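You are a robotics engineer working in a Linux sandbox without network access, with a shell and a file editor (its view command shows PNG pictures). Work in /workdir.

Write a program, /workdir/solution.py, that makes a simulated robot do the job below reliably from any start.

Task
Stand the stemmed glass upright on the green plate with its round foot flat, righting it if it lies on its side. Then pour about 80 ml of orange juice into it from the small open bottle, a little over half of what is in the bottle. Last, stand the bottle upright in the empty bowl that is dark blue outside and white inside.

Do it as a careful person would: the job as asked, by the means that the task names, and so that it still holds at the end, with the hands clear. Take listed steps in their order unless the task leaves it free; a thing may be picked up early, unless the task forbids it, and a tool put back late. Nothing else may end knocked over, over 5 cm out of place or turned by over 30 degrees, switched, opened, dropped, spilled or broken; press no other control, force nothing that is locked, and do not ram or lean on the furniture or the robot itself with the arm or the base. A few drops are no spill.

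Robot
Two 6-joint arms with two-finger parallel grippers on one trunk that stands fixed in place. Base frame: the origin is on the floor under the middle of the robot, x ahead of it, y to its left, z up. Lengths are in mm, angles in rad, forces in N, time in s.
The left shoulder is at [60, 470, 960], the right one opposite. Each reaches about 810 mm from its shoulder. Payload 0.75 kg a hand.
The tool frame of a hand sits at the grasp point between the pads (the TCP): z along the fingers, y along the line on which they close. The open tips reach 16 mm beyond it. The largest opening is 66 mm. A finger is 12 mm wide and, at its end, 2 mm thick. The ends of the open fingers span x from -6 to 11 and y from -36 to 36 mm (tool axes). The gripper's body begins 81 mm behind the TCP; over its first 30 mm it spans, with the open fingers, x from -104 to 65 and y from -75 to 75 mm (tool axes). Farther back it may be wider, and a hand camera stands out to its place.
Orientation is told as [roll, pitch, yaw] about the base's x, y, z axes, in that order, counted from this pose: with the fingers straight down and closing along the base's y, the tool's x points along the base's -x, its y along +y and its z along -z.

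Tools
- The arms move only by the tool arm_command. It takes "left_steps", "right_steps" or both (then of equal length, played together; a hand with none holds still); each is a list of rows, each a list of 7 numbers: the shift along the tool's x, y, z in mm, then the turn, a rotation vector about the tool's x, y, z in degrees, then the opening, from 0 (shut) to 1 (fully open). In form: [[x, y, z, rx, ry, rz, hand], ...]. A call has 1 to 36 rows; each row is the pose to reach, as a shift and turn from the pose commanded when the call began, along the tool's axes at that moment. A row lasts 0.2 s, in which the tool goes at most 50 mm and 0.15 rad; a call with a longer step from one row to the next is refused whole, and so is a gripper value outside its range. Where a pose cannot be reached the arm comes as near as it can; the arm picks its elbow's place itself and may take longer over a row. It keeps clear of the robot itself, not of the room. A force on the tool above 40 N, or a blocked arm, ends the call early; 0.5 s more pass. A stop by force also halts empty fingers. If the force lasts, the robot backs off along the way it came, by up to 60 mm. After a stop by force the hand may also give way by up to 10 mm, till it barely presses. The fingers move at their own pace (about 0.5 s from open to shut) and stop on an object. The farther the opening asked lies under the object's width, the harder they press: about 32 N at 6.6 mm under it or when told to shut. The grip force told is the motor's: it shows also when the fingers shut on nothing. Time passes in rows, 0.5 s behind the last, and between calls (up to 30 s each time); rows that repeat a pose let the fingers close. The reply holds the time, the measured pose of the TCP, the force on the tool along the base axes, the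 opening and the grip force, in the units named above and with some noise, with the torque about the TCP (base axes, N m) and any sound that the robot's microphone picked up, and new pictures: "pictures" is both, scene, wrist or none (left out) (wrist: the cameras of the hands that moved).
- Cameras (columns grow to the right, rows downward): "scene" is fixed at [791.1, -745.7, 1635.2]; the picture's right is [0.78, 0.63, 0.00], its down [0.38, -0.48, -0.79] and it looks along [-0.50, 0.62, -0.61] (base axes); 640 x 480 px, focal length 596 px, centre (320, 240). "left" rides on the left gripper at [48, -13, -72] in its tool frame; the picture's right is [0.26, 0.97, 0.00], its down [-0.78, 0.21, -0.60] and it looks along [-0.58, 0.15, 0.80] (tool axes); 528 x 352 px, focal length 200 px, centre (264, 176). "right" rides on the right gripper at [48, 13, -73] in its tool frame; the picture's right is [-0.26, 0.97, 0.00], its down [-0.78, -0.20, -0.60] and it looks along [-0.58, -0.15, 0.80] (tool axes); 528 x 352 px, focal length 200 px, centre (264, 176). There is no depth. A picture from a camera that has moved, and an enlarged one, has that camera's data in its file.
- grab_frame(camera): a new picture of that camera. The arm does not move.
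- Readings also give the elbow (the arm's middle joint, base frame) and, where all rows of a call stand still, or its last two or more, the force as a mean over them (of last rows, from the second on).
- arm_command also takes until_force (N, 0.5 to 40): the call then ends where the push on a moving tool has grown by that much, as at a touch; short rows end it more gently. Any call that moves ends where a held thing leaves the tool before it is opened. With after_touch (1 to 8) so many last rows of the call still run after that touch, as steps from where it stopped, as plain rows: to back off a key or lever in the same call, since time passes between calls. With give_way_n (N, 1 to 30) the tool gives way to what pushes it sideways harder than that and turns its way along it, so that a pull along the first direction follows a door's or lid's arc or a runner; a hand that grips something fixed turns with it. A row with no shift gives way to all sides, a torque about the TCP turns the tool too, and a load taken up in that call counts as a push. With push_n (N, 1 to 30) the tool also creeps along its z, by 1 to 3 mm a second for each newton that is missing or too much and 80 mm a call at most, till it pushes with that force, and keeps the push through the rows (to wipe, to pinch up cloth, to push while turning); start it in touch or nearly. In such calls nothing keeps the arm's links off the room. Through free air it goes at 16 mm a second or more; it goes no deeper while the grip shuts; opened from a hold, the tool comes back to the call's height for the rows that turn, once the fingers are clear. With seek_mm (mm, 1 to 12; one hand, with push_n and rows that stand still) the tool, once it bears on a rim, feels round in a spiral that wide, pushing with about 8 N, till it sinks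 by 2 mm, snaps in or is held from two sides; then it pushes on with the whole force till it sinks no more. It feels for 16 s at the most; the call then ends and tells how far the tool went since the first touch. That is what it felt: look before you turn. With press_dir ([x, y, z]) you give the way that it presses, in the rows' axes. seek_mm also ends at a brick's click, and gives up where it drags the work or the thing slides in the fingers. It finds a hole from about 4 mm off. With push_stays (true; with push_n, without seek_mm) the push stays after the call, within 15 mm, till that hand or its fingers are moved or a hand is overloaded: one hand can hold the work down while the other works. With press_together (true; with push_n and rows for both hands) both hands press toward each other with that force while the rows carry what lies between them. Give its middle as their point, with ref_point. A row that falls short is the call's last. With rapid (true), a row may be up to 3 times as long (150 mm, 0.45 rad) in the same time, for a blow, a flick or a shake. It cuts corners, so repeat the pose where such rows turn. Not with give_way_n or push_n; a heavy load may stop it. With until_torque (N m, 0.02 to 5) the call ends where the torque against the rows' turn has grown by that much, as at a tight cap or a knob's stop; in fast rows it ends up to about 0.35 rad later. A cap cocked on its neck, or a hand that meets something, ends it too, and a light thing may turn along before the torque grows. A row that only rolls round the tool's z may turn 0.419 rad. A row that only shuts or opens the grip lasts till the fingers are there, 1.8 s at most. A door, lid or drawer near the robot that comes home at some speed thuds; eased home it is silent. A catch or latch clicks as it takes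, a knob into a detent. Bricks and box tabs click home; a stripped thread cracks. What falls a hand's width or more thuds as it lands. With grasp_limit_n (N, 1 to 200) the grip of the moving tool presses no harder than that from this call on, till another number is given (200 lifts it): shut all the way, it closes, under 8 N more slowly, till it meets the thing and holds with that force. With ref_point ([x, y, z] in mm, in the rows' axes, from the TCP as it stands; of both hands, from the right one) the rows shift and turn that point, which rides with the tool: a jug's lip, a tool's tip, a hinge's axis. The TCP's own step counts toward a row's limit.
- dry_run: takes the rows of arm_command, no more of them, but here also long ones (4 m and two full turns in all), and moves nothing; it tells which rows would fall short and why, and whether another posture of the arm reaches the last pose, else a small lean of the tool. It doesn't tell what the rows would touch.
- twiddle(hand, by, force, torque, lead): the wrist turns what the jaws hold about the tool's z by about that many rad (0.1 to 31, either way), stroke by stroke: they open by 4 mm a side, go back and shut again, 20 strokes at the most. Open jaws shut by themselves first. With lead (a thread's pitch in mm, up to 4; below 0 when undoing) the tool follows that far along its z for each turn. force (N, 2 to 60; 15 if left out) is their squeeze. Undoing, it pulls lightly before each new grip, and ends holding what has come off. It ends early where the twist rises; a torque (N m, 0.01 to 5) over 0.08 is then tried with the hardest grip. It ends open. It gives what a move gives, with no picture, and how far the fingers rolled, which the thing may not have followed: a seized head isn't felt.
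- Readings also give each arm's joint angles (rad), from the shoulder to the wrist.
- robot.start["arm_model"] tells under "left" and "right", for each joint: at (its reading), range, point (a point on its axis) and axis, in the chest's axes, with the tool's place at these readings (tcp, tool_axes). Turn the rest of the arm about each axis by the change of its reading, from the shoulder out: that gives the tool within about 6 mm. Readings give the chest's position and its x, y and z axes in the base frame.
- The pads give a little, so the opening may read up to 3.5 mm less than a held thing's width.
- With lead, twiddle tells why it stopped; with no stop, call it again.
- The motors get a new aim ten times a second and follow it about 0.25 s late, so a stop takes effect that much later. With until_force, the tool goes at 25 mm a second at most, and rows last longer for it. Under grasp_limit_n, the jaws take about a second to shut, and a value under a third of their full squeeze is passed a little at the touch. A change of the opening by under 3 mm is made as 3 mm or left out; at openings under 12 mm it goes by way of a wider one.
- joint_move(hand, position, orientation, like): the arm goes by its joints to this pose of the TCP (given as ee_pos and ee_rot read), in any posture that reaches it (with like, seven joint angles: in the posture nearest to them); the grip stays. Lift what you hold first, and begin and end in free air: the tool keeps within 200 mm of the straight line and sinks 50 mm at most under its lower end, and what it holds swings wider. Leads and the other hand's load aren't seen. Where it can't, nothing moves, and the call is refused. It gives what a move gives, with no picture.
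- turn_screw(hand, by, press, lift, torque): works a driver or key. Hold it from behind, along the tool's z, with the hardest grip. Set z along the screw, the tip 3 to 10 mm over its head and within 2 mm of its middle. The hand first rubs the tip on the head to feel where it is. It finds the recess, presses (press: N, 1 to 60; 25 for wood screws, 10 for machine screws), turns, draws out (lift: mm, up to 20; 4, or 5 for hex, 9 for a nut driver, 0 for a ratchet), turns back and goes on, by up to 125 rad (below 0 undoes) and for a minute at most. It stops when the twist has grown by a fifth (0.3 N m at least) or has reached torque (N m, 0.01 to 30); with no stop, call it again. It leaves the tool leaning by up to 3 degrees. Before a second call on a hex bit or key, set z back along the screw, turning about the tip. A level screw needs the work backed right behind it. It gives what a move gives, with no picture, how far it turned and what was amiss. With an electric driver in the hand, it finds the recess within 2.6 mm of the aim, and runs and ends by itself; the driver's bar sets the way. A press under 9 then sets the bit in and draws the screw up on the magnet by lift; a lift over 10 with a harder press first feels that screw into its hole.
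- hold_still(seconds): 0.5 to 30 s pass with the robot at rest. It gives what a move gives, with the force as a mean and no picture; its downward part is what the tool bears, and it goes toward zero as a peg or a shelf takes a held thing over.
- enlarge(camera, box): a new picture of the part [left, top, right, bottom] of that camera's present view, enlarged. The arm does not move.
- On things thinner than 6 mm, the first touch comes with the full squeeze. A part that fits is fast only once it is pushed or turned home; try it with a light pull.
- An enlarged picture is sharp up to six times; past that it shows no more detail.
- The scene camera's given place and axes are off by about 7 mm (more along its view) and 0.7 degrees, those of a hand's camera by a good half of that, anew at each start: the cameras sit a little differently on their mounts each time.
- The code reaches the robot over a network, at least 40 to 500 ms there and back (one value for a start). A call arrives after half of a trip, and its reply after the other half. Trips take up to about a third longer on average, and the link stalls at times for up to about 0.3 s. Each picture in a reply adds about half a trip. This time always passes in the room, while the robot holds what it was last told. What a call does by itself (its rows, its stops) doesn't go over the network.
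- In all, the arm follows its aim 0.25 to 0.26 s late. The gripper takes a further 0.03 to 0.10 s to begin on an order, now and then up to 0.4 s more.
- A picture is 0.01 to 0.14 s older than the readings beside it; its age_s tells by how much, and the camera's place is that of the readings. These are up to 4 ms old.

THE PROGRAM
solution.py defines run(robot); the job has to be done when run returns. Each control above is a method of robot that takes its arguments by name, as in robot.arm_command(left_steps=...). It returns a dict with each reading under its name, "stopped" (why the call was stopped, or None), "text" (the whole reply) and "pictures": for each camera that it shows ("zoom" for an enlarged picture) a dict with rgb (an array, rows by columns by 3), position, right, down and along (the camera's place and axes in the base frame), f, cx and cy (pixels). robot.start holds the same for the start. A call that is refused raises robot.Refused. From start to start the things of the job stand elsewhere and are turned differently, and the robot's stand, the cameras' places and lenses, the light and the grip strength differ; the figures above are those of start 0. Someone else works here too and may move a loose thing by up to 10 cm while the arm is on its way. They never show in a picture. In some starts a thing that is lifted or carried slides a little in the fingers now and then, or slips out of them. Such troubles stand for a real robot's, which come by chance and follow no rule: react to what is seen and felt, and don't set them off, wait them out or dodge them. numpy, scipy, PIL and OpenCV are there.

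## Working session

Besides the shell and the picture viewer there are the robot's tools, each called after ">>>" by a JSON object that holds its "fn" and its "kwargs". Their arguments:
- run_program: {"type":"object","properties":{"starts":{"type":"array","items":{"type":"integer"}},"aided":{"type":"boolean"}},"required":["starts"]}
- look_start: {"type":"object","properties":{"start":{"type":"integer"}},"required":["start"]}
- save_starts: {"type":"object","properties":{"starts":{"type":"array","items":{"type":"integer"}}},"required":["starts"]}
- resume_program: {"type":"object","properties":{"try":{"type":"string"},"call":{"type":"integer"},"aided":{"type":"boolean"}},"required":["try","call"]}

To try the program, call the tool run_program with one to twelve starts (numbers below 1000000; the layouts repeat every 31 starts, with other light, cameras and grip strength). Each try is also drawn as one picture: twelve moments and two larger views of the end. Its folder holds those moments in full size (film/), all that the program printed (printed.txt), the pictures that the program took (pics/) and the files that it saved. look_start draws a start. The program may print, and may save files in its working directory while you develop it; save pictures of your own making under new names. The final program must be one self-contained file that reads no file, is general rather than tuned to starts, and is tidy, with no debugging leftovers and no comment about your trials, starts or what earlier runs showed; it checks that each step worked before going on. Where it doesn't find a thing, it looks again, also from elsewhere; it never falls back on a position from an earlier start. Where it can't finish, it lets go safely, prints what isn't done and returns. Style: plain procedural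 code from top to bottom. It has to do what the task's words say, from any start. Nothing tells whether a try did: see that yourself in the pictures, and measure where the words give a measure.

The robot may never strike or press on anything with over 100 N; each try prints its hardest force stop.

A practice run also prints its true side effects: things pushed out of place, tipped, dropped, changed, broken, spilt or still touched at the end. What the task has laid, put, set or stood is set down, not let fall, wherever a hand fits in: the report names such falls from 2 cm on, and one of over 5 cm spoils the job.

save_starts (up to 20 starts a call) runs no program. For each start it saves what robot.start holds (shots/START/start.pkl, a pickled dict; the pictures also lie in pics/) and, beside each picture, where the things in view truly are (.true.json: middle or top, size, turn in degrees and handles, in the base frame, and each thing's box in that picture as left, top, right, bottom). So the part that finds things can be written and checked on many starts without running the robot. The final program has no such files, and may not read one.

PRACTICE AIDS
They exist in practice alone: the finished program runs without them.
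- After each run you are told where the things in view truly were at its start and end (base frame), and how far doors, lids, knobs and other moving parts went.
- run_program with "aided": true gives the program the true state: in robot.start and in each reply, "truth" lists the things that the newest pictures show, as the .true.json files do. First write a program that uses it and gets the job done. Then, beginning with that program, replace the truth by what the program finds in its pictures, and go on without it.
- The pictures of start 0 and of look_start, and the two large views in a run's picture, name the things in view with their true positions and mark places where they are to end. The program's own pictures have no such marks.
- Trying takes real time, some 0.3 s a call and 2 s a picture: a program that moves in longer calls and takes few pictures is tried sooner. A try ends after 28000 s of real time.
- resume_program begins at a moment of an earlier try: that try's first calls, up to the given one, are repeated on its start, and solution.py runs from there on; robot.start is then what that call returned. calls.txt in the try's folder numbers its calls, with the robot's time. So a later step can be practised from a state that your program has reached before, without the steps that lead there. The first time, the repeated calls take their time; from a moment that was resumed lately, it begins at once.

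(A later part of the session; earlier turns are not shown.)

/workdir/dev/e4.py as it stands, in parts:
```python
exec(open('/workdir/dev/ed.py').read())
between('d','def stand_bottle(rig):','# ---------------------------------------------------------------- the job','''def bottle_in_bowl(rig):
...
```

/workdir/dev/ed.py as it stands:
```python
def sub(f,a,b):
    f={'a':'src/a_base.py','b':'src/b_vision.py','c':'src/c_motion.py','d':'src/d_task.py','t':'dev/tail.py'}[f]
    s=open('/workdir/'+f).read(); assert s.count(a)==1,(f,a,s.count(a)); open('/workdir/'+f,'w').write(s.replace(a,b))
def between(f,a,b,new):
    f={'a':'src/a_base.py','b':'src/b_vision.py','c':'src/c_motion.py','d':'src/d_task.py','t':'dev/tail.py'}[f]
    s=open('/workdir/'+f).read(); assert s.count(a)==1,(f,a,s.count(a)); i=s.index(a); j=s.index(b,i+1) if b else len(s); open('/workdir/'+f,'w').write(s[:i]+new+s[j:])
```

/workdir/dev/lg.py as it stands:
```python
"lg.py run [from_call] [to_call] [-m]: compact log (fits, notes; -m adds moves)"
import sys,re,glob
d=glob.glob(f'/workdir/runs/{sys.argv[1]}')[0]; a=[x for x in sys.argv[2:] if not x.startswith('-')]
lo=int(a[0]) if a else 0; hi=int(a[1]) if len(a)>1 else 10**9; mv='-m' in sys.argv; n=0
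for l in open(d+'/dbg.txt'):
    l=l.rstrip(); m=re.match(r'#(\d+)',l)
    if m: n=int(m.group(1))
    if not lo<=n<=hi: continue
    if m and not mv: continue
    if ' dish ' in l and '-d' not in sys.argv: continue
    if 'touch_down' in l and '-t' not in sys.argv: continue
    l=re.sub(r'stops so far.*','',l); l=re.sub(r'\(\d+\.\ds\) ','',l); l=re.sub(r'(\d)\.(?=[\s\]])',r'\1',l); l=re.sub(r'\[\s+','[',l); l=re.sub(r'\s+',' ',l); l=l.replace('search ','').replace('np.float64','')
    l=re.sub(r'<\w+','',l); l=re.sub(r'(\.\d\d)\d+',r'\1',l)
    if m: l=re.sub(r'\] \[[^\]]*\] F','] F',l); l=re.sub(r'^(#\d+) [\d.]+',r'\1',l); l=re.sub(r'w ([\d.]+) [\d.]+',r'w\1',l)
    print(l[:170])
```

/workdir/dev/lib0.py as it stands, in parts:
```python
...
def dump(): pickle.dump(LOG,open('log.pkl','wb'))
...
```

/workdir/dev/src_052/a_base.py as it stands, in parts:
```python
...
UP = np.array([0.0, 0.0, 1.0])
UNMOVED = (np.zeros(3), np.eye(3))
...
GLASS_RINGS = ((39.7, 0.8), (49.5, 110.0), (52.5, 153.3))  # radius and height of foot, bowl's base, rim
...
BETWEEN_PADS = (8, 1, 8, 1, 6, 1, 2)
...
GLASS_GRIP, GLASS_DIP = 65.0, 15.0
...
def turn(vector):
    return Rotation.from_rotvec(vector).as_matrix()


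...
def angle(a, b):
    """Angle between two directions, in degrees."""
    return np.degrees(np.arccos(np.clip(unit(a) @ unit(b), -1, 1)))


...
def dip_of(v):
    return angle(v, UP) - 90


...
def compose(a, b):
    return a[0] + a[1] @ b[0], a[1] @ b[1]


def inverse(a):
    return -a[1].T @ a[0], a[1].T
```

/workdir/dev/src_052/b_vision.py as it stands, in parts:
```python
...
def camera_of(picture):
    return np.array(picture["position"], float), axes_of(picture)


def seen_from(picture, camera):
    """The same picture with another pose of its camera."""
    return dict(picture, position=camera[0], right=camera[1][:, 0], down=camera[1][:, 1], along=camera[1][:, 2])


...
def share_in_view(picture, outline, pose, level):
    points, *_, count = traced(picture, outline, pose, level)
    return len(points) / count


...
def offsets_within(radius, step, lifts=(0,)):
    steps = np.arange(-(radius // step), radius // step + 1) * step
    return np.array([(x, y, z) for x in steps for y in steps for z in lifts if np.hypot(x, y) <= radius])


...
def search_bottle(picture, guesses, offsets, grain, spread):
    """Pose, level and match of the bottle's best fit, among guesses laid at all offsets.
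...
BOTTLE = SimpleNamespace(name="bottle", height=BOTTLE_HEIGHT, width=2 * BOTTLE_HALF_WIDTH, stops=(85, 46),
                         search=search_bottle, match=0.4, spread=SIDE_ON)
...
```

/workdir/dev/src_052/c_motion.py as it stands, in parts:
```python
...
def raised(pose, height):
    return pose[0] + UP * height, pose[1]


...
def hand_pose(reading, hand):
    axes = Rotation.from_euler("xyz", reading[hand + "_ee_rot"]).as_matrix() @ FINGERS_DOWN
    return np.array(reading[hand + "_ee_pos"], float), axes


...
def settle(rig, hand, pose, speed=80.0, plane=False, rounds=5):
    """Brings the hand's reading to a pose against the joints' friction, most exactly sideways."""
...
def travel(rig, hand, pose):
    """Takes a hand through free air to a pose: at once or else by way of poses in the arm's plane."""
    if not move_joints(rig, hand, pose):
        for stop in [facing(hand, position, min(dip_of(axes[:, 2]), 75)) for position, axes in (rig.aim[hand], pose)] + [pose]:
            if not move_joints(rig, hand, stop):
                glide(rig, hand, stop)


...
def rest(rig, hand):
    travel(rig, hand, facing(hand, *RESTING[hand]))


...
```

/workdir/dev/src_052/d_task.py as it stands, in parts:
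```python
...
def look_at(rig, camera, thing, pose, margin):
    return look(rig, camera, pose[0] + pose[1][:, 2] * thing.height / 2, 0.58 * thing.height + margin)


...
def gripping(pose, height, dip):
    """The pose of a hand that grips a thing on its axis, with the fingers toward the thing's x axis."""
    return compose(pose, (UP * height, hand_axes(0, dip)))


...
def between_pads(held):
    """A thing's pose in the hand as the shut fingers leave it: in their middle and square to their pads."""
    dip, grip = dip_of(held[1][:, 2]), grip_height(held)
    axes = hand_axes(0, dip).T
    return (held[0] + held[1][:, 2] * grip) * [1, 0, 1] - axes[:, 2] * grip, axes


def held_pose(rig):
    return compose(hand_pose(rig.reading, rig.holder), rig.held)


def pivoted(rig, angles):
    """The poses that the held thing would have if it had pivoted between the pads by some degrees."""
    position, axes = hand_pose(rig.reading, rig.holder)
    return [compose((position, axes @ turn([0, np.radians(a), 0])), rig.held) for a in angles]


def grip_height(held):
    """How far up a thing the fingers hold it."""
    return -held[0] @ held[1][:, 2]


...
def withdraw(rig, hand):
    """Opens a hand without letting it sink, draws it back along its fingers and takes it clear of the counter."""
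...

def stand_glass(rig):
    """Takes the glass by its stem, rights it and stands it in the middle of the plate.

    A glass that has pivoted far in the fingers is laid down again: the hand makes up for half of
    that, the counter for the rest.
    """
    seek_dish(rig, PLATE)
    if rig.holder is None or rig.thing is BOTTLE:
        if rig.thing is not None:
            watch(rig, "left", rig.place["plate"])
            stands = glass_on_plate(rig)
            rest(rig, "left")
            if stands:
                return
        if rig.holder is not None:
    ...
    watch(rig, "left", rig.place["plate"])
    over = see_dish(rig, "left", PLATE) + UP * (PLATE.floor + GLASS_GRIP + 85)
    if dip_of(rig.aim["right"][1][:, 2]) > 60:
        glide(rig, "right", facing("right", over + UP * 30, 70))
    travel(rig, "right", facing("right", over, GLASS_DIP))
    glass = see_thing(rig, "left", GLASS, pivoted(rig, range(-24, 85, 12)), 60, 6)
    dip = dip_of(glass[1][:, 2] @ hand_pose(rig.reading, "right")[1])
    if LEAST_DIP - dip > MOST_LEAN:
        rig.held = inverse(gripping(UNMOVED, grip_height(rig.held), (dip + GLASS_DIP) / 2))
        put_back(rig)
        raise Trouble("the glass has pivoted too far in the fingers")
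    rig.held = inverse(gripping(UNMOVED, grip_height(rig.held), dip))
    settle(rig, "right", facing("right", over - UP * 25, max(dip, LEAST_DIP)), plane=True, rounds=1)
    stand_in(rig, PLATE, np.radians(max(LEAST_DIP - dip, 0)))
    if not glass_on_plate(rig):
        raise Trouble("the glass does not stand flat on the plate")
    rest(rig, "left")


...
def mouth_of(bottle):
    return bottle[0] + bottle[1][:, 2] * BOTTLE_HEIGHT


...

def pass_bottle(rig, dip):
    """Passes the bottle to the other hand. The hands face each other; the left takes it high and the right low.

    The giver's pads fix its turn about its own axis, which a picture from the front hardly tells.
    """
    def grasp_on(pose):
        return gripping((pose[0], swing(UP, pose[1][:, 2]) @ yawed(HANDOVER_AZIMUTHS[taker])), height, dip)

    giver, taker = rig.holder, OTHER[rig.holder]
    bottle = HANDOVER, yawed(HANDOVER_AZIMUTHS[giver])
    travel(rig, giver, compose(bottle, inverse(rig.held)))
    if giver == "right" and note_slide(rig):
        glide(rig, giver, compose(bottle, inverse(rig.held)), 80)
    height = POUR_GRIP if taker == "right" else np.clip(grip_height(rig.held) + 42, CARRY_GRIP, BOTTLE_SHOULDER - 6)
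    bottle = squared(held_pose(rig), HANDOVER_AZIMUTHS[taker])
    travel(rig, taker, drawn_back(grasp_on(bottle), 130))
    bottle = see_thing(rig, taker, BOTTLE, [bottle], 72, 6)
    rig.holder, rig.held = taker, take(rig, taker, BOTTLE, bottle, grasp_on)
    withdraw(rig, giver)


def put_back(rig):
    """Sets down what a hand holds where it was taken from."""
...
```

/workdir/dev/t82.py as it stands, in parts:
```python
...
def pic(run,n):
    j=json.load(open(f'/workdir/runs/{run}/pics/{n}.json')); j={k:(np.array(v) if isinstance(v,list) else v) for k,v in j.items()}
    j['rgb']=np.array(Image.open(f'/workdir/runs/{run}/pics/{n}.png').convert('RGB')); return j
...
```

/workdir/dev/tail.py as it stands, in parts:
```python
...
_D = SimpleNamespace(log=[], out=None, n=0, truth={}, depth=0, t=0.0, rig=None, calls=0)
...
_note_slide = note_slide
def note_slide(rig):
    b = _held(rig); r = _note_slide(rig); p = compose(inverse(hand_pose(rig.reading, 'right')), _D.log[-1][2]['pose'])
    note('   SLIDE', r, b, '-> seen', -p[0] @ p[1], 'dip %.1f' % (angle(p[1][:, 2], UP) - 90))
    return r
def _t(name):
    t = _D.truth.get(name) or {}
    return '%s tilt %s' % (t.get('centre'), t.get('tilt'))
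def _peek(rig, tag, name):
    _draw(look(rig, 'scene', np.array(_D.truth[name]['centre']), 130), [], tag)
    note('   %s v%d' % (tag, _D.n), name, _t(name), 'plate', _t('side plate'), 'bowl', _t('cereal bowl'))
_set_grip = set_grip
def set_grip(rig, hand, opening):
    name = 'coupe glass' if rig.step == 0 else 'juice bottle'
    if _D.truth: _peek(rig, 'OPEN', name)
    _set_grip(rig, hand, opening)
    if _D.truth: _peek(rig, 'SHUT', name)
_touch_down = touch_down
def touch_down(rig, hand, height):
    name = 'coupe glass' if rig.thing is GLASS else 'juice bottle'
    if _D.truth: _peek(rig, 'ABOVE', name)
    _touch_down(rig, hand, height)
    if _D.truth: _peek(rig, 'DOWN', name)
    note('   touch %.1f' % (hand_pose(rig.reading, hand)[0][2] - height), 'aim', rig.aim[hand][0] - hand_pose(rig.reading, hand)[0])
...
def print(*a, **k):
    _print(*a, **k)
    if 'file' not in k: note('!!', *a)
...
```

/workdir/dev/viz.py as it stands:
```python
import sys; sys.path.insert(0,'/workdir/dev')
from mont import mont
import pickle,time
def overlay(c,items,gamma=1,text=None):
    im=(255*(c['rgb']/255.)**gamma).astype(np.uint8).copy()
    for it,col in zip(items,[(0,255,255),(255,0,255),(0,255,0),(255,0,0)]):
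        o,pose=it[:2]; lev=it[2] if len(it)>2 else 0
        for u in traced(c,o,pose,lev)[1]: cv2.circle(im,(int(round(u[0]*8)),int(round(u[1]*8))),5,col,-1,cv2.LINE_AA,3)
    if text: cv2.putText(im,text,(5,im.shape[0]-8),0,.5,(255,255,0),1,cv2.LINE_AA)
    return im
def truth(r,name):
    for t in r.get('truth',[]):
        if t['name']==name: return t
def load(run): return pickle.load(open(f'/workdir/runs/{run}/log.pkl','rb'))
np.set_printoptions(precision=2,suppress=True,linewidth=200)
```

View /workdir/dev/v.png

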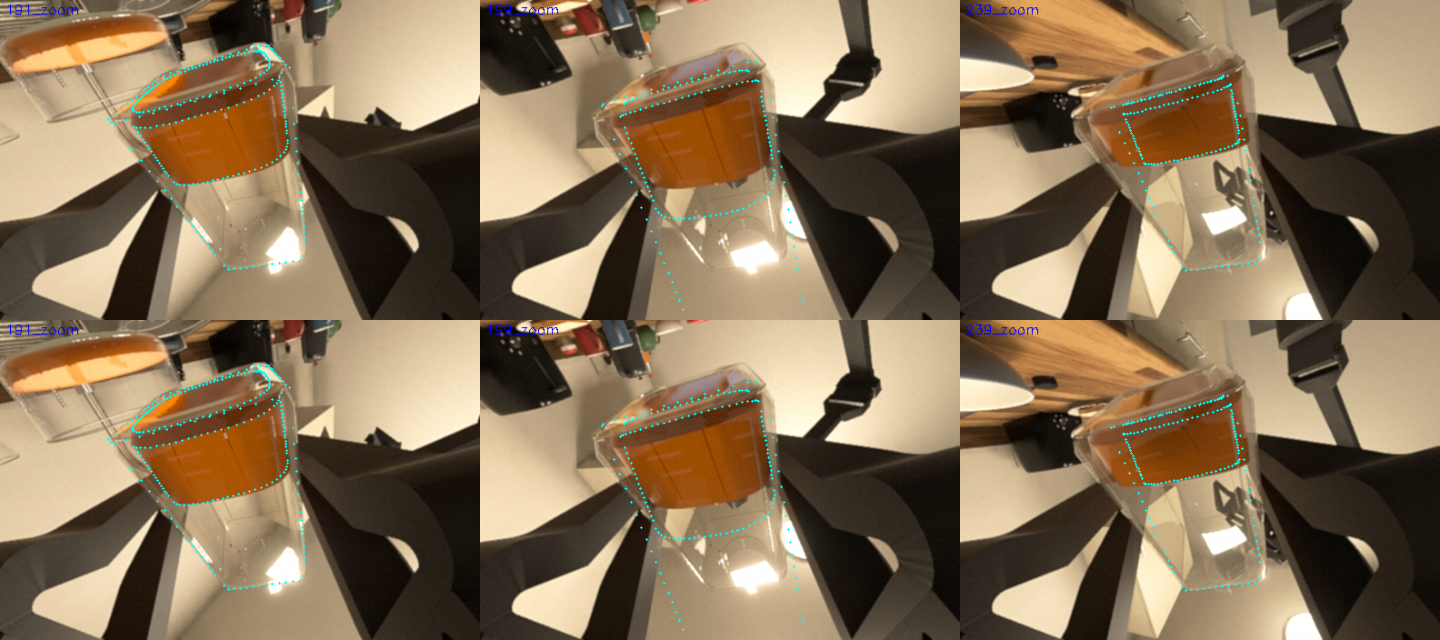

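```bash
cd /workdir; cat > dev/t83.py <<'E'
exec(open('/workdir/dev/lib.py').read())
import json,os
from multiprocessing import Pool
np.set_printoptions(precision=1,suppress=True,linewidth=200)
def job(d):
    L=pickle.load(open(d,'rb')); last=None; out=[]
    for who,kw,r in L:
        if who!='fit':
            if 'right_ee_pos' in r: last=r
            continue
        if not kw['who'].startswith('note_slide'): continue
        guesses,offs,grain,spread=kw['args']; p=kw['picture']; hand=hand_pose(last,'right')
        null=guesses[len(guesses)//2]
        if len(guesses)!=9: continue
        held0=compose(inverse(hand),null[0])
        f=search_bottle(p,guesses,offs,2,BETWEEN_PADS)
        o=offsets_within(4,2)[:,[0,2,1]]@hand[1].T
        g=search_bottle(p,[null],o,2,BETWEEN_PADS)
        def mv(f): return np.linalg.norm(mouth_of(between_pads(compose(inverse(hand),f[0])))-mouth_of(held0))
        out.append((d.split('/')[3],kw['v'],kw['who'][11:15],mv(f),f[2],share_in_view(p,bottle_outline,*f[:2]),mv(g),g[2],share_in_view(p,bottle_outline,*g[:2])))
    return out
if __name__=='__main__':
    ds=[d for d in sorted(glob.glob('/workdir/runs/0[345]*/log.pkl')) if int(d.split('/')[3][:3])>=38]
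    R=sum(Pool(os.cpu_count()).map(job,ds),[]); pickle.dump(R,open('/workdir/dev/t83.pkl','wb'))
    print(len(R), np.percentile([r[7] for r in R],[0,1,5,25,50,95]).round(2).tolist())
    for r in R:
        if r[3]>=8: print('%s v%d %s  best: move %.0f m %.2f share %.2f | null: move %.0f m %.2f share %.2f'%r)
E
nproc; time python dev/t83.py; cat >> dev/t82.py <<'E'
for n in ('199_zoom','239_zoom'):
    p=pic(run,n); hand=compose(camera_of(p),inverse(given)); p=seen_from(p,compose(hand,mount))
    held=inverse(gripping(UNMOVED,38,-2))
    g=search_bottle(p,[(compose(hand,held),30)],offsets_within(4,2)[:,[0,2,1]]@hand[1].T,2,BETWEEN_PADS)
    h=compose(inverse(hand),g[0]); print('null',n,-h[0]@h[1],dip_of(h[1][:,2]),g[1:],share_in_view(p,bottle_outline,*g[:2]))
E
python dev/t82.py | tail -2
```

```text
2
422 [0.45, 0.6, 0.65, 0.81, 0.9, 1.06]
038_start23 v32 note  best: move 10 m 0.82 share 1.00 | null: move 4 m 0.78 share 1.00
038_start23 v40 note  best: move 20 m 1.03 share 1.00 | null: move 6 m 0.77 share 1.00
038_start23 v56 note  best: move 17 m 0.87 share 1.00 | null: move 3 m 0.60 share 1.00
038_start24 v34 note  best: move 10 m 0.86 share 1.00 | null: move 7 m 0.83 share 1.00
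038_start28 v54 note  best: move 9 m 0.83 share 1.00 | null: move 4 m 0.80 share 1.00
039_start5 v39 note  best: move 11 m 0.92 share 1.00 | null: move 6 m 0.91 share 1.00
039_start5 v54 note  best: move 13 m 0.92 share 1.00 | null: move 9 m 0.81 share 1.00
039_start5 v84 note  best: move 10 m 0.82 share 1.00 | null: move 3 m 0.71 share 1.00
040_start3 v153 note  best: move 9 m 0.86 share 1.00 | null: move 2 m 0.74 share 1.00
040_start9 v34 note  best: move 31 m 0.94 share 1.00 | null: move 9 m 0.54 share 1.00
040_start9 v81 note  best: move 14 m 0.93 share 1.00 | null: move 6 m 0.68 share 1.00
041_start23 v52 note  best: move 14 m 0.87 share 1.00 | null: move 4 m 0.65 share 1.00
041_start23 v81 note  best: move 11 m 0.81 share 1.00 | null: move 5 m 0.70 share 1.00
042_start364259 v23 note  best: move 18 m 0.95 share 1.00 | null: move 10 m 0.62 share 1.00
042_start632803 v33 note  best: move 12 m 0.80 share 1.00 | null: move 6 m 0.84 share 1.00
042_start662405 v23 note  best: move 14 m 0.70 share 1.00 | null: move 4 m 0.62 share 1.00
042_start662405 v34 note  best: move 18 m 0.76 share 1.00 | null: move 3 m 0.61 share 1.00
042_start662405 v65 note  best: move 8 m 0.77 share 1.00 | null: move 3 m 0.76 share 1.00
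042_start751651 v44 note  best: move 11 m 1.16 share 1.00 | null: move 9 m 0.97 share 1.00
042_start751651 v56 note  best: move 9 m 0.89 share 1.00 | null: move 5 m 0.81 share 1.00
042_start751651 v66 note  best: move 14 m 0.90 share 0.98 | null: move 10 m 0.80 share 1.00
042_start854878 v55 note  best: move 13 m 0.90 share 1.00 | null: move 7 m 0.95 share 1.00
042_start957423 v42 note  best: move 8 m 1.01 share 1.00 | null: move 4 m 0.81 share 1.00
043_start147946 v25 note  best: move 9 m 0.69 share 1.00 | null: move 5 m 0.57 share 1.00
043_start147946 v34 note  best: move 10 m 0.78 share 1.00 | null: move 5 m 0.57 share 1.00
043_start265804 v69 note  best: move 11 m 1.00 share 1.00 | null: move 4 m 0.88 share 1.00
043_start492752 v23 note  best: move 13 m 0.69 share 1.00 | null: move 6 m 0.65 share 1.00
043_start492752 v42 note  best: move 9 m 1.04 share 1.00 | null: move 5 m 0.69 share 1.00
043_start509 v23 note  best: move 11 m 0.91 share 1.00 | null: move 1 m 0.63 share 1.00
043_start582926 v56 note  best: move 10 m 0.97 share 1.00 | null: move 3 m 0.80 share 1.00
043_start582926 v82 note  best: move 8 m 1.10 share 1.00 | null: move 8 m 1.10 share 1.00
043_start774326 v23 note  best: move 8 m 0.85 share 1.00 | null: move 5 m 0.79 share 1.00
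043_start774326 v52 note  best: move 10 m 0.86 share 1.00 | null: move 1 m 0.84 share 1.00
043_start805939 v23 note  best: move 10 m 0.71 share 1.00 | null: move 4 m 0.60 share 1.00
043_start805939 v36 note  best: move 8 m 0.67 share 1.00 | null: move 5 m 0.63 share 1.00
043_start805939 v41 note  best: move 8 m 0.68 share 1.00 | null: move 5 m 0.65 share 1.00
043_start805939 v60 note  best: move 47 m 0.61 share 0.87 | null: move 5 m 0.68 share 1.00
044_start329008 v25 note  best: move 8 m 0.84 share 1.00 | null: move 2 m 0.81 share 1.00
044_start329008 v34 note  best: move 12 m 0.95 share 1.00 | null: move 6 m 0.83 share 1.00
044_start329008 v60 note  best: move 11 m 1.03 share 1.00 | null: move 0 m 0.93 share 1.00
044_start401130 v57 note  best: move 31 m 0.97 share 1.00 | null: move 7 m 0.71 share 1.00
044_start49128 v54 note  best: move 8 m 0.90 share 1.00 | null: move 3 m 0.63 share 1.00
044_start544420 v43 note  best: move 11 m 0.91 share 1.00 | null: move 8 m 0.88 share 1.00
044_start544420 v64 note  best: move 13 m 1.06 share 1.00 | null: move 9 m 0.95 share 1.00
044_start592048 v47 note  best: move 10 m 0.89 share 1.00 | null: move 4 m 0.83 share 1.00
044_start592048 v74 note  best: move 16 m 0.86 share 0.99 | null: move 4 m 0.45 share 1.00
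044_start661284 v40 note  best: move 11 m 0.85 share 1.00 | null: move 6 m 0.74 share 1.00
044_start661284 v55 note  best: move 13 m 1.01 share 1.00 | null: move 5 m 0.72 share 1.00
044_start661284 v71 note  best: move 13 m 0.87 share 0.96 | null: move 14 m 0.90 share 0.94
044_start73651 v56 note  best: move 11 m 0.93 share 1.00 | null: move 7 m 0.87 share 1.00
044_start95696 v35 note  best: move 9 m 0.82 share 1.00 | null: move 7 m 0.79 share 1.00
044_start95696 v44 note  best: move 17 m 0.89 share 1.00 | null: move 4 m 0.64 share 1.00
044_start95696 v56 note  best: move 12 m 1.03 share 1.00 | null: move 2 m 0.92 share 1.00
045_start73651 v47 note  best: move 12 m 0.92 share 1.00 | null: move 9 m 0.86 share 1.00
046_start3 v53 note  best: move 9 m 1.03 share 1.00 | null: move 5 m 1.02 share 1.00
046_start7 v60 note  best: move 16 m 1.14 share 1.00 | null: move 5 m 0.72 share 1.00
046_start7 v76 note  best: move 10 m 1.08 share 1.00 | null: move 5 m 0.99 share 1.00
051_start395573 v37 note  best: move 8 m 0.82 share 1.00 | null: move 5 m 0.79 share 1.00
051_start395573 v44 note  best: move 13 m 0.81 share 1.00 | null: move 1 m 0.81 share 1.00
051_start395573 v51 note  best: move 12 m 0.89 share 1.00 | null: move 1 m 0.75 share 1.00
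051_start395573 v58 note  best: move 12 m 0.80 share 1.00 | null: move 0 m 0.81 share 1.00
051_start395573 v65 note  best: move 12 m 0.91 share 1.00 | null: move 5 m 0.73 share 1.00
051_start830183 v41 note  best: move 8 m 1.06 share 1.00 | null: move 3 m 0.89 share 1.00
052_start112544 v26 note  best: move 15 m 0.81 share 1.00 | null: move 10 m 0.70 share 1.00
052_start112544 v45 note  best: move 11 m 1.16 share 1.00 | null: move 7 m 1.01 share 1.00
052_start395573 v60 note  best: move 15 m 0.88 share 1.00 | null: move 3 m 0.87 share 1.00
052_start633070 v55 note  best: move 16 m 1.05 share 1.00 | null: move 3 m 0.76 share 1.00
052_start830183 v28 note  best: move 9 m 0.96 share 1.00 | null: move 2 m 0.88 share 1.00
052_start845758 v23 note  best: move 9 m 0.89 share 1.00 | null: move 5 m 0.80 share 1.00
null 199_zoom [ 1.2  0.2 38.9] -3.3214864283173 (np.float64(30.68383550587743), np.float64(0.8124347675442529)) 1.0
null 239_zoom [ 1.3  0.  38.8] -1.9345301535796153 (np.float64(30.26947303624927), np.float64(0.5975659901299439)) 1.0
real	3m15.412s
user	6m3.497s
sys	0m5.784s
```

```bash
cd /workdir; cp -r src dev/src_053; python - <<'E'
exec(open('/workdir/dev/ed.py').read())
between('d','def note_slide(rig):','def pass_bottle(','''def note_slide(rig):
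    """Notes, by the right hand's camera, how the bottle has slid or pivoted between its pads. Gives whether it has.

    The farther a fit lies from the pose that the bottle had, the better it has to match.
    """
    picture = look_at(rig, "right", BOTTLE, held_pose(rig), 20)
    hand, fits = hand_pose(rig.reading, "right"), []
    for angles, within in (([0], 4), (range(-24, 25, 6), 18)):
        guesses = [(pose, rig.level) for pose in pivoted(rig, angles)]
        bottle, _, match = search_bottle(picture, guesses, offsets_within(within, 2)[:, [0, 2, 1]] @ hand[1].T, 2, BETWEEN_PADS)
        held = between_pads(compose(inverse(hand), bottle))
        fits.append((held, match, np.linalg.norm(mouth_of(held) - mouth_of(rig.held))))
    held, match, moved = max(fits, key=lambda fit: fit[1] - fit[2] / 200)
    if match < 0.7 or moved < 8:
        return False
    rig.held = held
    return True


''')
sub('d','''def stand_glass(rig):
    """Takes the glass by its stem, rights it and stands it in the middle of the plate.

    A glass that has pivoted far in the fingers is laid down again: the hand makes up for half of
    that, the counter for the rest.
    """
''','''def lay_down(rig, pivot):
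    """Puts the glass back where it was taken from, after it has pivoted by some degrees in the fingers.

    The hand leans to make up for half of that, and the glass comes down on its edge. The counter then
    turns it back, while the hand goes back to its grasp, where it had room. The fingers open only a
    little at first, so that the glass can't roll away.
    """
    def leaning(share):
        axes = turn([0, np.radians(share * pivot / 2), 0])
        glass = compose(rig.taken_from, (edge - axes @ edge, axes))
        return gripping(glass, grip_height(rig.held), GLASS_DIP - share * pivot)

    radius, height = GLASS_RINGS[0 if angle(rig.taken_from[1][:, 2], UP) < 30 else -1]
    edge = np.array([radius, 0, height])
    rest(rig, "left")
    travel(rig, "right", raised(leaning(1), 110))
    for share, above, speed in ((1, 25, 80), (1, 0, 30), (0.5, 0, 40), (0, 10, 40)):
        settle(rig, "right", raised(leaning(share), above), speed, rounds=1)
    touch_down(rig, "right", leaning(0)[0][2])
    set_grip(rig, "right", 0.25)
    withdraw(rig, "right")


def stand_glass(rig):
    """Takes the glass by its stem, rights it and stands it in the middle of the plate."""
''')
sub('d','''        rig.held = inverse(gripping(UNMOVED, grip_height(rig.held), (dip + GLASS_DIP) / 2))
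        put_back(rig)
''','''        lay_down(rig, GLASS_DIP - dip)
''')
E
cat > dev/again.py <<'E'

import glob, json, os
from PIL import Image
def _pic(path):
    j = json.load(open(path + '.json')); j['rgb'] = np.array(Image.open(path + '.png').convert('RGB')); return j
_run2 = run
def run(robot):
    z = robot.start.get('pictures', {}).get('zoom')
    if z is not None:
        d = min(glob.glob('/workdir/runs/053_*'), key=lambda d: np.linalg.norm(np.array(json.load(open(d + '/pics/001_zoom.json'))['position']) - z['position']))
        s = dict(robot.start)
        if 'right_ee_pos' not in s: s.update(robot.hold_still(seconds=0.5))
        s['pictures'] = {c: _pic(d + '/pics/000_' + c) for c in ('scene', 'left', 'right')}
        robot.start = s
    _run2(robot)
_sj = serve_juice
def serve_juice(rig): raise KeyboardInterrupt
_run3 = run
def run(robot):
    try: _run3(robot)
    except KeyboardInterrupt:
        pickle.dump(_D.log, open('log.pkl', 'wb')); _D.out.close()
E
./build.sh dev/tail.py dev/again.py; python -c "import solution"; cat build.sh
```

```text
1551 solution.py
#!/bin/bash
# usage: build.sh [extra dev files...]
cd /workdir; cat src/*.py "$@" > solution.py; python -c "import ast;ast.parse(open('solution.py').read())"; wc -l solution.py
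```

>>> {"fn": "resume_program", "kwargs": {"try": "053_start918720", "call": 1, "aided": true}}

```text
start 918720: the program ran to its end; ended at 209 s after 117 calls; force stops 0; side effects: none; picture: runs/057_start918720/film.png
truly, at the start (base frame, mm): coupe glass middle [486.0, -342.0, 957.0], turned -58.0 degrees; side plate middle [501.0, -182.0, 910.0], turned 48.0 degrees; juice bottle middle [379.0, 214.0, 964.0], turned -155.0 degrees; cereal bowl middle [515.0, 110.0, 934.0], turned -90.0 degrees; lid middle [480.0, -480.0, 1007.0], turned -90.0 degrees; tea tin middle [480.0, -480.0, 956.0], turned -90.0 degrees; bottle cap middle [570.0, 290.0, 908.0], turned -90.0 degrees
truly, at the end (base frame, mm): coupe glass middle [500.0, -183.0, 983.0], turned -115.0 degrees; side plate middle [498.0, -181.0, 910.0], turned 52.0 degrees; juice bottle middle [379.0, 214.0, 964.0], turned -155.0 degrees; cereal bowl middle [515.0, 110.0, 934.0], turned -90.0 degrees; lid middle [480.0, -480.0, 1007.0], turned -90.0 degrees; tea tin middle [480.0, -480.0, 956.0], turned -90.0 degrees; bottle cap middle [570.0, 290.0, 908.0], turned -90.0 degrees
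truly, parts that move: spray rocker turns from 12 (shut) to 0 (open) degrees: 0 at the start, 0 to 0 on the way, 0 at the end; spray head slides from 0 (shut) to 150 (open) mm: -0 at the start, -0 to -0 on the way, -0 at the end
While standing the glass on the plate: the glass has pivoted too far in the fingers.
While standing the glass on the plate: the glass is not where it was.
```

```bash
cd /workdir; python dev/lg.py 057_start918720 0 75 -m -t | cut -c1-150
```

```text
 v2 seek_glass glass [468.2 -415.1 939 ] tilt 76.7 az 89 yaw 89.8 level 0.0 m 0.54 off [-17 2 -0]
#3 move_joints r at [466.8 -349.4 1088.5] err [-2.5 -1.8 -5.4] F [-19 -7 -10] w65.9 q4,5 -0.03 1.78
 v3 pick_glass glass [484.4 -421.9 939.8] tilt 77.5 az 88 yaw 32.9 level 72.0 m 0.37 off [1 -5 -0]
#6 take r at [485.3 -353.8 1023.6] err [-1 1.7 -0.2] F [3 2 8] w65.9 q4,5 -0.04 1.56
 v4 take glass [485.1 -419 941.7] tilt 78.6 az 89 yaw 36.1 level 72.0 m 0.35 off [1 -2 -0]
#9 take r at [486.1 -354.9 978.5] err [-0.4 -1.2 -1 ] F [4 0 7] w65.9 q4,5 -0.06 1.44
 v5 take glass [486.9 -418.4 936.7] tilt 76.5 az 90 yaw 32.1 level 72.0 m 0.30 off [1 -2 -2]
#12 settle r at [487.4 -354.2 952.2] err [-0.5 -0.1 -1.2] F [4 1 7] w65.9 q4,5 -0.06 1.35
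 OPEN v6 coupe glass [486.0, -342.0, 957.0] tilt 76 plate [501.0, -182.0, 910.0] tilt 0 bowl [515.0, 110.0, 934.0] tilt 0
#14 set_grip r at [487.6 -354.8 950.5] err [-0.3 -0.7 -2.9] F [4 -1 7] w5.5 q4,5 -0.07 1.34
 SHUT v7 coupe glass [487.0, -342.0, 957.0] tilt 76 plate [501.0, -182.0, 910.0] tilt 0 bowl [515.0, 110.0, 934.0] tilt 0
#16 lift r at [488.3 -354.3 1085.1] err [0.4 -0.2 -8.3] F [-21 -6 -16] w6.9 q4,5 -0.07 1.81
#17 move_joints l at [366 5.2 1135.9] err [0.2 2.8 -9.1] F [-11 19 -12] w65.9 q4,5 0.00 1.26
#20 stand_glass r at [506.9 -181.2 1076.8] err [-0.7 -2.5 -9.2] F [-9 -7 -4] w6.9 q4,5 -0.00 1.43
#21 move_joints r at [510.9 -177.8 1030 ] err [3.3 0.9 -26 ] F [16 11 -4] w7.0 q4,5 0.01 -0.24
 v9 stand_glass glass [477.4 -206.5 999.8] tilt 57.3 az 28 yaw 31.9 level 72.0 m 0.19 off [10 2 -2]
#24 move_joints l at [232.8 296.3 1167.1] err [2.8 -3.7 -2.9] F [5 -8 9] w65.9 q4,5 -0.00 1.42
REFUSED joint_move it found no way there; nothing moved
#25 move_joints r at [508.9 -177.7 1031.5] err [1.3 1 -24.5] F [8 7 -6] w7.0 q4,5 -0.02 -0.24
#26 move_joints r at [490.4 -328.3 1075.5] err [2.4 1.7 -25.7] F [0 1 -12] w7.0 q4,5 0.00 1.21
#27 move_joints r at [487.3 -331 1092.5] err [-0.7 -1 -8.7] F [-22 -1 -13] w7.0 q4,5 0.43 1.64
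#28 settle r at [488.7 -329.6 1016.2] err [0 -0.6 -8.6] F [9 2 4] w7.0 q4,5 0.44 1.40
#29 settle r at [487.6 -330.6 994.5] err [-0.3 -1.1 -5.3] F [8 2 5] w7.0 q4,5 0.45 1.32
#30 settle r at [485.7 -346.1 974.5] err [-2.4 -2.4 -3.1] F [-10 -3 1] w6.9 q4,5 0.22 1.31
#31 settle r at [487 -351.8 960.3] err [-3 0.6 -3.3] F [-17 -4 -4] w6.4 q4,5 -0.03 1.35
 ABOVE v10 coupe glass [487.0, -336.0, 958.0] tilt 88 plate [501.0, -186.0, 922.0] tilt 14 bowl [515.0, 110.0, 934.0] tilt 0
#33 touch_down r at [487.4 -352.2 959.8] err [-2.6 0.2 -0.8] F [-8 -3 4] w6.4 q4,5 -0.03 1.35
#34 touch_down r at [489.3 -352.4 959.1] err [-0.7 -0 1.5] F [2 -0 9] w6.4 q4,5 -0.03 1.34
#35 touch_down r at [490.2 -353.6 955.5] err [0.2 -1.2 0.9] F [3 0 9] w6.4 q4,5 -0.04 1.33
#36 touch_down r at [490.6 -353.5 952.7] err [0.6 -1.1 1.1] F [4 0 9] w6.3 q4,5 -0.04 1.33
#37 touch_down r at [490.8 -353.6 950.5] err [0.8 -1.2 1.9] F [5 0 12] w6.3 q4,5 -0.04 1.32
#38 touch_down r at [492.3 -353.6 950.5] err [2.3 -1.2 4.9] F [9 2 17] w6.3 q4,5 -0.04 1.31
#39 touch_down r at [493.9 -353.7 950.4] err [3.9 -1.3 7.8] F [15 4 20] w6.2 q4,5 -0.04 1.30
 DOWN v11 coupe glass [494.0, -339.0, 952.0] tilt 81 plate [498.0, -185.0, 922.0] tilt 15 bowl [515.0, 110.0, 934.0] tilt 0
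 touch -0.1 aim [-3.9 1.3 -7.8]
 OPEN v12 coupe glass [494.0, -339.0, 952.0] tilt 81 plate [498.0, -185.0, 922.0] tilt 15 bowl [515.0, 110.0, 934.0] tilt 0
#42 set_grip r at [494 -353.8 950.4] err [4 -1.4 7.8] F [8 3 2] w16.2 q4,5 -0.04 1.30
 SHUT v13 coupe glass [499.0, -345.0, 957.0] tilt 76 plate [499.0, -181.0, 910.0] tilt 0 bowl [515.0, 110.0, 934.0] tilt 0
#44 withdraw r at [488.3 -354.1 958.4] err [-1.7 -1.7 -8 ] F [-13 -4 -4] w65.9 q4,5 -0.04 1.36
#45 glide_in_reach r at [488.4 -350.4 1098.6] err [-0.1 -1.7 -5.7] F [-22 -8 -14] w65.9 q4,5 -0.04 1.84
#46 move_joints r at [232.6 -258.1 1166.3] err [2.6 1.9 -3.7] F [6 6 8] w65.9 q4,5 0.02 -0.20
!! While standing the glass on the plate: the glass has pivoted too far in the fingers.
#49 move_joints l at [342.3 38.6 1183 ] err [0.7 1.5 -7 ] F [-12 20 -17] w65.9 q4,5 -0.00 1.48
 v16 glass_on_plate glass [501.2 -188.8 901.9] tilt 2.2 az -24 yaw 0.0 level 72.0 m -0.13 off [2 155 22]
#53 move_joints l at [232.3 297.6 1166.4] err [2.3 -2.4 -3.6] F [4 -8 10] w65.9 q4,5 0.00 1.43
 v17 seek_glass glass [483.3 -419.5 939.1] tilt 76.5 az 87 yaw 89.4 level 0.0 m 0.49 off [-15 0 0]
#55 move_joints r at [484.9 -351.6 1088.6] err [-1.5 1 -5.6] F [-22 -6 -13] w65.9 q4,5 -0.03 1.80
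 v18 pick_glass glass [497.9 -425.4 939 ] tilt 77.6 az 87 yaw 72.7 level 72.0 m 0.31 off [0 -5 -1]
#58 take r at [501.3 -357.6 1021.7] err [-0.4 1.3 -1.2] F [4 2 8] w65.9 q4,5 -0.04 1.59
 v19 take glass [495.5 -424.1 943 ] tilt 78.5 az 86 yaw 71.1 level 72.0 m 0.31 off [-1 -4 1]
#61 take r at [499.7 -358.9 979.7] err [-0.4 0.1 -1.2] F [4 1 6] w65.9 q4,5 -0.06 1.46
 v20 take glass [500.6 -422 936.5] tilt 76.9 az 88 yaw 73.6 level 72.0 m 0.32 off [1 -2 -3]
#64 settle r at [502.5 -358.2 952.7] err [-0.9 0.7 -0.4] F [4 1 7] w65.9 q4,5 -0.06 1.37
 OPEN v21 coupe glass [502.0, -345.0, 957.0] tilt 76 plate [499.0, -181.0, 910.0] tilt 0 bowl [515.0, 110.0, 934.0] tilt 0
#66 set_grip r at [503.3 -358.6 951.7] err [-0.1 0.3 -1.4] F [12 4 13] w5.7 q4,5 -0.06 1.37
 SHUT v22 coupe glass [504.0, -345.0, 957.0] tilt 77 plate [498.0, -181.0, 911.0] tilt 1 bowl [515.0, 110.0, 934.0] tilt 0
#68 lift r at [502.9 -358.6 1085.6] err [-0.5 0.3 -7.5] F [-25 -7 -16] w5.7 q4,5 -0.06 1.84
#69 move_joints l at [348 55.9 1181.8] err [0.5 2.6 -8.2] F [-11 16 -14] w65.9 q4,5 0.00 1.40
#72 stand_glass r at [505.4 -178.1 1079.2] err [0.5 -1.2 -6.8] F [3 1 6] w5.7 q4,5 -0.00 1.42
#73 move_joints r at [508.1 -175.9 1030.7] err [3.2 1 -25.3] F [16 9 -4] w5.7 q4,5 0.02 -0.24
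 v24 stand_glass glass [510.6 -178.5 972.7] tilt 2.5 az 21 yaw 33.1 level 72.0 m 0.12 off [6 8 3]
!! While standing the glass on the plate: the glass is not where it was.
```

>>> {"fn": "resume_program", "kwargs": {"try": "053_start241228", "call": 1, "aided": true}}

```text
start 241228: the program ran to its end; ended at 250 s after 123 calls; force stops 0; side effects: none; picture: runs/058_start241228/film.png
truly, at the start (base frame, mm): coupe glass middle [417.0, -382.0, 948.0], turned -160.0 degrees; side plate middle [458.0, -194.0, 910.0], turned 26.0 degrees; juice bottle middle [349.0, 239.0, 964.0], turned 51.0 degrees; cereal bowl middle [485.0, 73.0, 934.0], turned -64.0 degrees; lid middle [430.0, -530.0, 1007.0], turned -90.0 degrees; tea tin middle [430.0, -530.0, 956.0], turned -90.0 degrees; bottle cap middle [520.0, 240.0, 908.0], turned -90.0 degrees; tea towel middle [433.0, 770.0, 903.0], its own corners [[319.0, 603.0, 901.0], [324.0, 605.0, 903.0], [323.0, 612.0, 904.0], [323.0, 616.0, 906.0]], 27% lying open; slice of bread middle [666.0, 507.0, 926.0]; slice of bread middle [664.0, 510.0, 913.0]; bread plate middle [665.0, 510.0, 910.0], turned -90.0 degrees
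truly, at the end (base frame, mm): coupe glass middle [473.0, -191.0, 983.0], turned -165.0 degrees; side plate middle [471.0, -191.0, 910.0], turned 14.0 degrees; juice bottle middle [349.0, 239.0, 964.0], turned 51.0 degrees; cereal bowl middle [485.0, 73.0, 934.0], turned -64.0 degrees; lid middle [430.0, -530.0, 1007.0], turned -90.0 degrees; tea tin middle [430.0, -530.0, 956.0], turned -90.0 degrees; bottle cap middle [520.0, 240.0, 908.0], turned -90.0 degrees
truly, parts that move: pause button slides from 3 (shut) to 0 (open) mm: -0 at the start, -0 to -0 on the way, -0 at the end; spray head slides from 0 (shut) to 150 (open) mm: -0 at the start, -0 to -0 on the way, -0 at the end; tap spout turns from -29 (shut) to 75 (open) degrees: -29.3 at the start, -29.3 to -29.3 on the way, -29.3 at the end; spray rocker turns from 12 (shut) to 0 (open) degrees: 0 at the start, 0 to 0 on the way, 0 at the end
While standing the glass on the plate: the glass is not where it was.
While standing the glass on the plate: the glass has slipped out.
```

>>> {"fn": "resume_program", "kwargs": {"try": "053_start705342", "call": 1, "aided": true}}

```text
start 705342: the program ran to its end; ended at 186 s after 115 calls; force stops 0; side effects: none; picture: runs/059_start705342/film.png
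truly, at the start (base frame, mm): coupe glass middle [467.0, -332.0, 948.0], turned -160.0 degrees; side plate middle [496.0, -109.0, 910.0], turned 0.0 degrees; juice bottle middle [395.0, 305.0, 964.0], turned -139.0 degrees; cereal bowl middle [467.0, 130.0, 934.0], turned -115.0 degrees; lid middle [480.0, -480.0, 1007.0], turned -90.0 degrees; tea tin middle [480.0, -480.0, 956.0], turned -90.0 degrees; bottle cap middle [570.0, 290.0, 908.0], turned -90.0 degrees
truly, at the end (base frame, mm): coupe glass middle [496.0, -109.0, 983.0], turned -153.0 degrees; side plate middle [496.0, -109.0, 910.0], turned 0.0 degrees; juice bottle middle [395.0, 305.0, 964.0], turned -139.0 degrees; cereal bowl middle [467.0, 130.0, 934.0], turned -115.0 degrees; lid middle [480.0, -480.0, 1007.0], turned -90.0 degrees; tea tin middle [480.0, -480.0, 956.0], turned -90.0 degrees; bottle cap middle [570.0, 290.0, 908.0], turned -90.0 degrees
truly, parts that move: spray head slides from 0 (shut) to 150 (open) mm: -0 at the start, -0 to -0 on the way, -0 at the end; pause button slides from 3 (shut) to 0 (open) mm: -0 at the start, -0 to -0 on the way, -0 at the end; spray rocker turns from 12 (shut) to 0 (open) degrees: 0 at the start, 0 to 0 on the way, 0 at the end
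While standing the glass on the plate: the glass has pivoted too far in the fingers.
```

>>> {"fn": "resume_program", "kwargs": {"try": "053_start90516", "call": 1, "aided": true}}

```text
start 90516: the program ran to its end; ended at 165 s after 108 calls; force stops 0; side effects: none; picture: runs/060_start90516/film.png
truly, at the start (base frame, mm): coupe glass middle [417.0, -382.0, 948.0], turned -160.0 degrees; side plate middle [410.0, -180.0, 910.0], turned -10.0 degrees; juice bottle middle [411.0, 209.0, 964.0], turned -40.0 degrees; cereal bowl middle [425.0, 48.0, 934.0], turned 164.0 degrees; lid middle [430.0, -530.0, 1007.0], turned -90.0 degrees; tea tin middle [430.0, -530.0, 956.0], turned -90.0 degrees; bottle cap middle [520.0, 240.0, 908.0], turned -90.0 degrees; tea towel middle [433.0, 770.0, 903.0], its own corners [[319.0, 603.0, 901.0], [324.0, 605.0, 903.0], [323.0, 612.0, 904.0], [323.0, 616.0, 906.0]], 27% lying open; slice of bread middle [666.0, 507.0, 926.0]; slice of bread middle [664.0, 510.0, 913.0]; bread plate middle [665.0, 510.0, 910.0], turned -90.0 degrees
truly, at the end (base frame, mm): coupe glass middle [407.0, -182.0, 983.0], turned -157.0 degrees; side plate middle [408.0, -181.0, 910.0], turned -10.0 degrees; juice bottle middle [411.0, 209.0, 964.0], turned -40.0 degrees; cereal bowl middle [425.0, 48.0, 934.0], turned 164.0 degrees; lid middle [430.0, -530.0, 1007.0], turned -90.0 degrees; bottle cap middle [520.0, 240.0, 908.0], turned -90.0 degrees; tea tin middle [430.0, -530.0, 956.0], turned -90.0 degrees
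truly, parts that move: spray rocker turns from 12 (shut) to 0 (open) degrees: 0 at the start, 0 to 0 on the way, 0 at the end; spray head slides from 0 (shut) to 150 (open) mm: -0 at the start, -0 to -0 on the way, -0 at the end
While standing the glass on the plate: the glass has pivoted too far in the fingers.
```

>>> {"fn": "resume_program", "kwargs": {"try": "053_start214315", "call": 1, "aided": true}}

```text
start 214315: the program ran to its end; ended at 160 s after 108 calls; force stops 0; side effects: none; picture: runs/061_start214315/film.png
truly, at the start (base frame, mm): coupe glass middle [534.0, -363.0, 952.0], turned -60.0 degrees; side plate middle [505.0, -264.0, 910.0], turned -8.0 degrees; juice bottle middle [511.0, 200.0, 964.0], turned -79.0 degrees; cereal bowl middle [565.0, 60.0, 934.0], turned -90.0 degrees; lid middle [530.0, -530.0, 1007.0], turned -90.0 degrees; tea tin middle [530.0, -530.0, 956.0], turned -90.0 degrees
truly, at the end (base frame, mm): coupe glass middle [507.0, -270.0, 983.0], turned -152.0 degrees; side plate middle [505.0, -265.0, 910.0], turned -8.0 degrees; juice bottle middle [511.0, 200.0, 964.0], turned -79.0 degrees; cereal bowl middle [565.0, 60.0, 934.0], turned -90.0 degrees; lid middle [530.0, -530.0, 1007.0], turned -90.0 degrees
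truly, parts that move: spray rocker turns from 12 (shut) to 0 (open) degrees: 0 at the start, 0 to 0 on the way, 0 at the end; spray head slides from 0 (shut) to 150 (open) mm: -0 at the start, -0 to -0 on the way, -0 at the end
While standing the glass on the plate: the glass has pivoted too far in the fingers.
```

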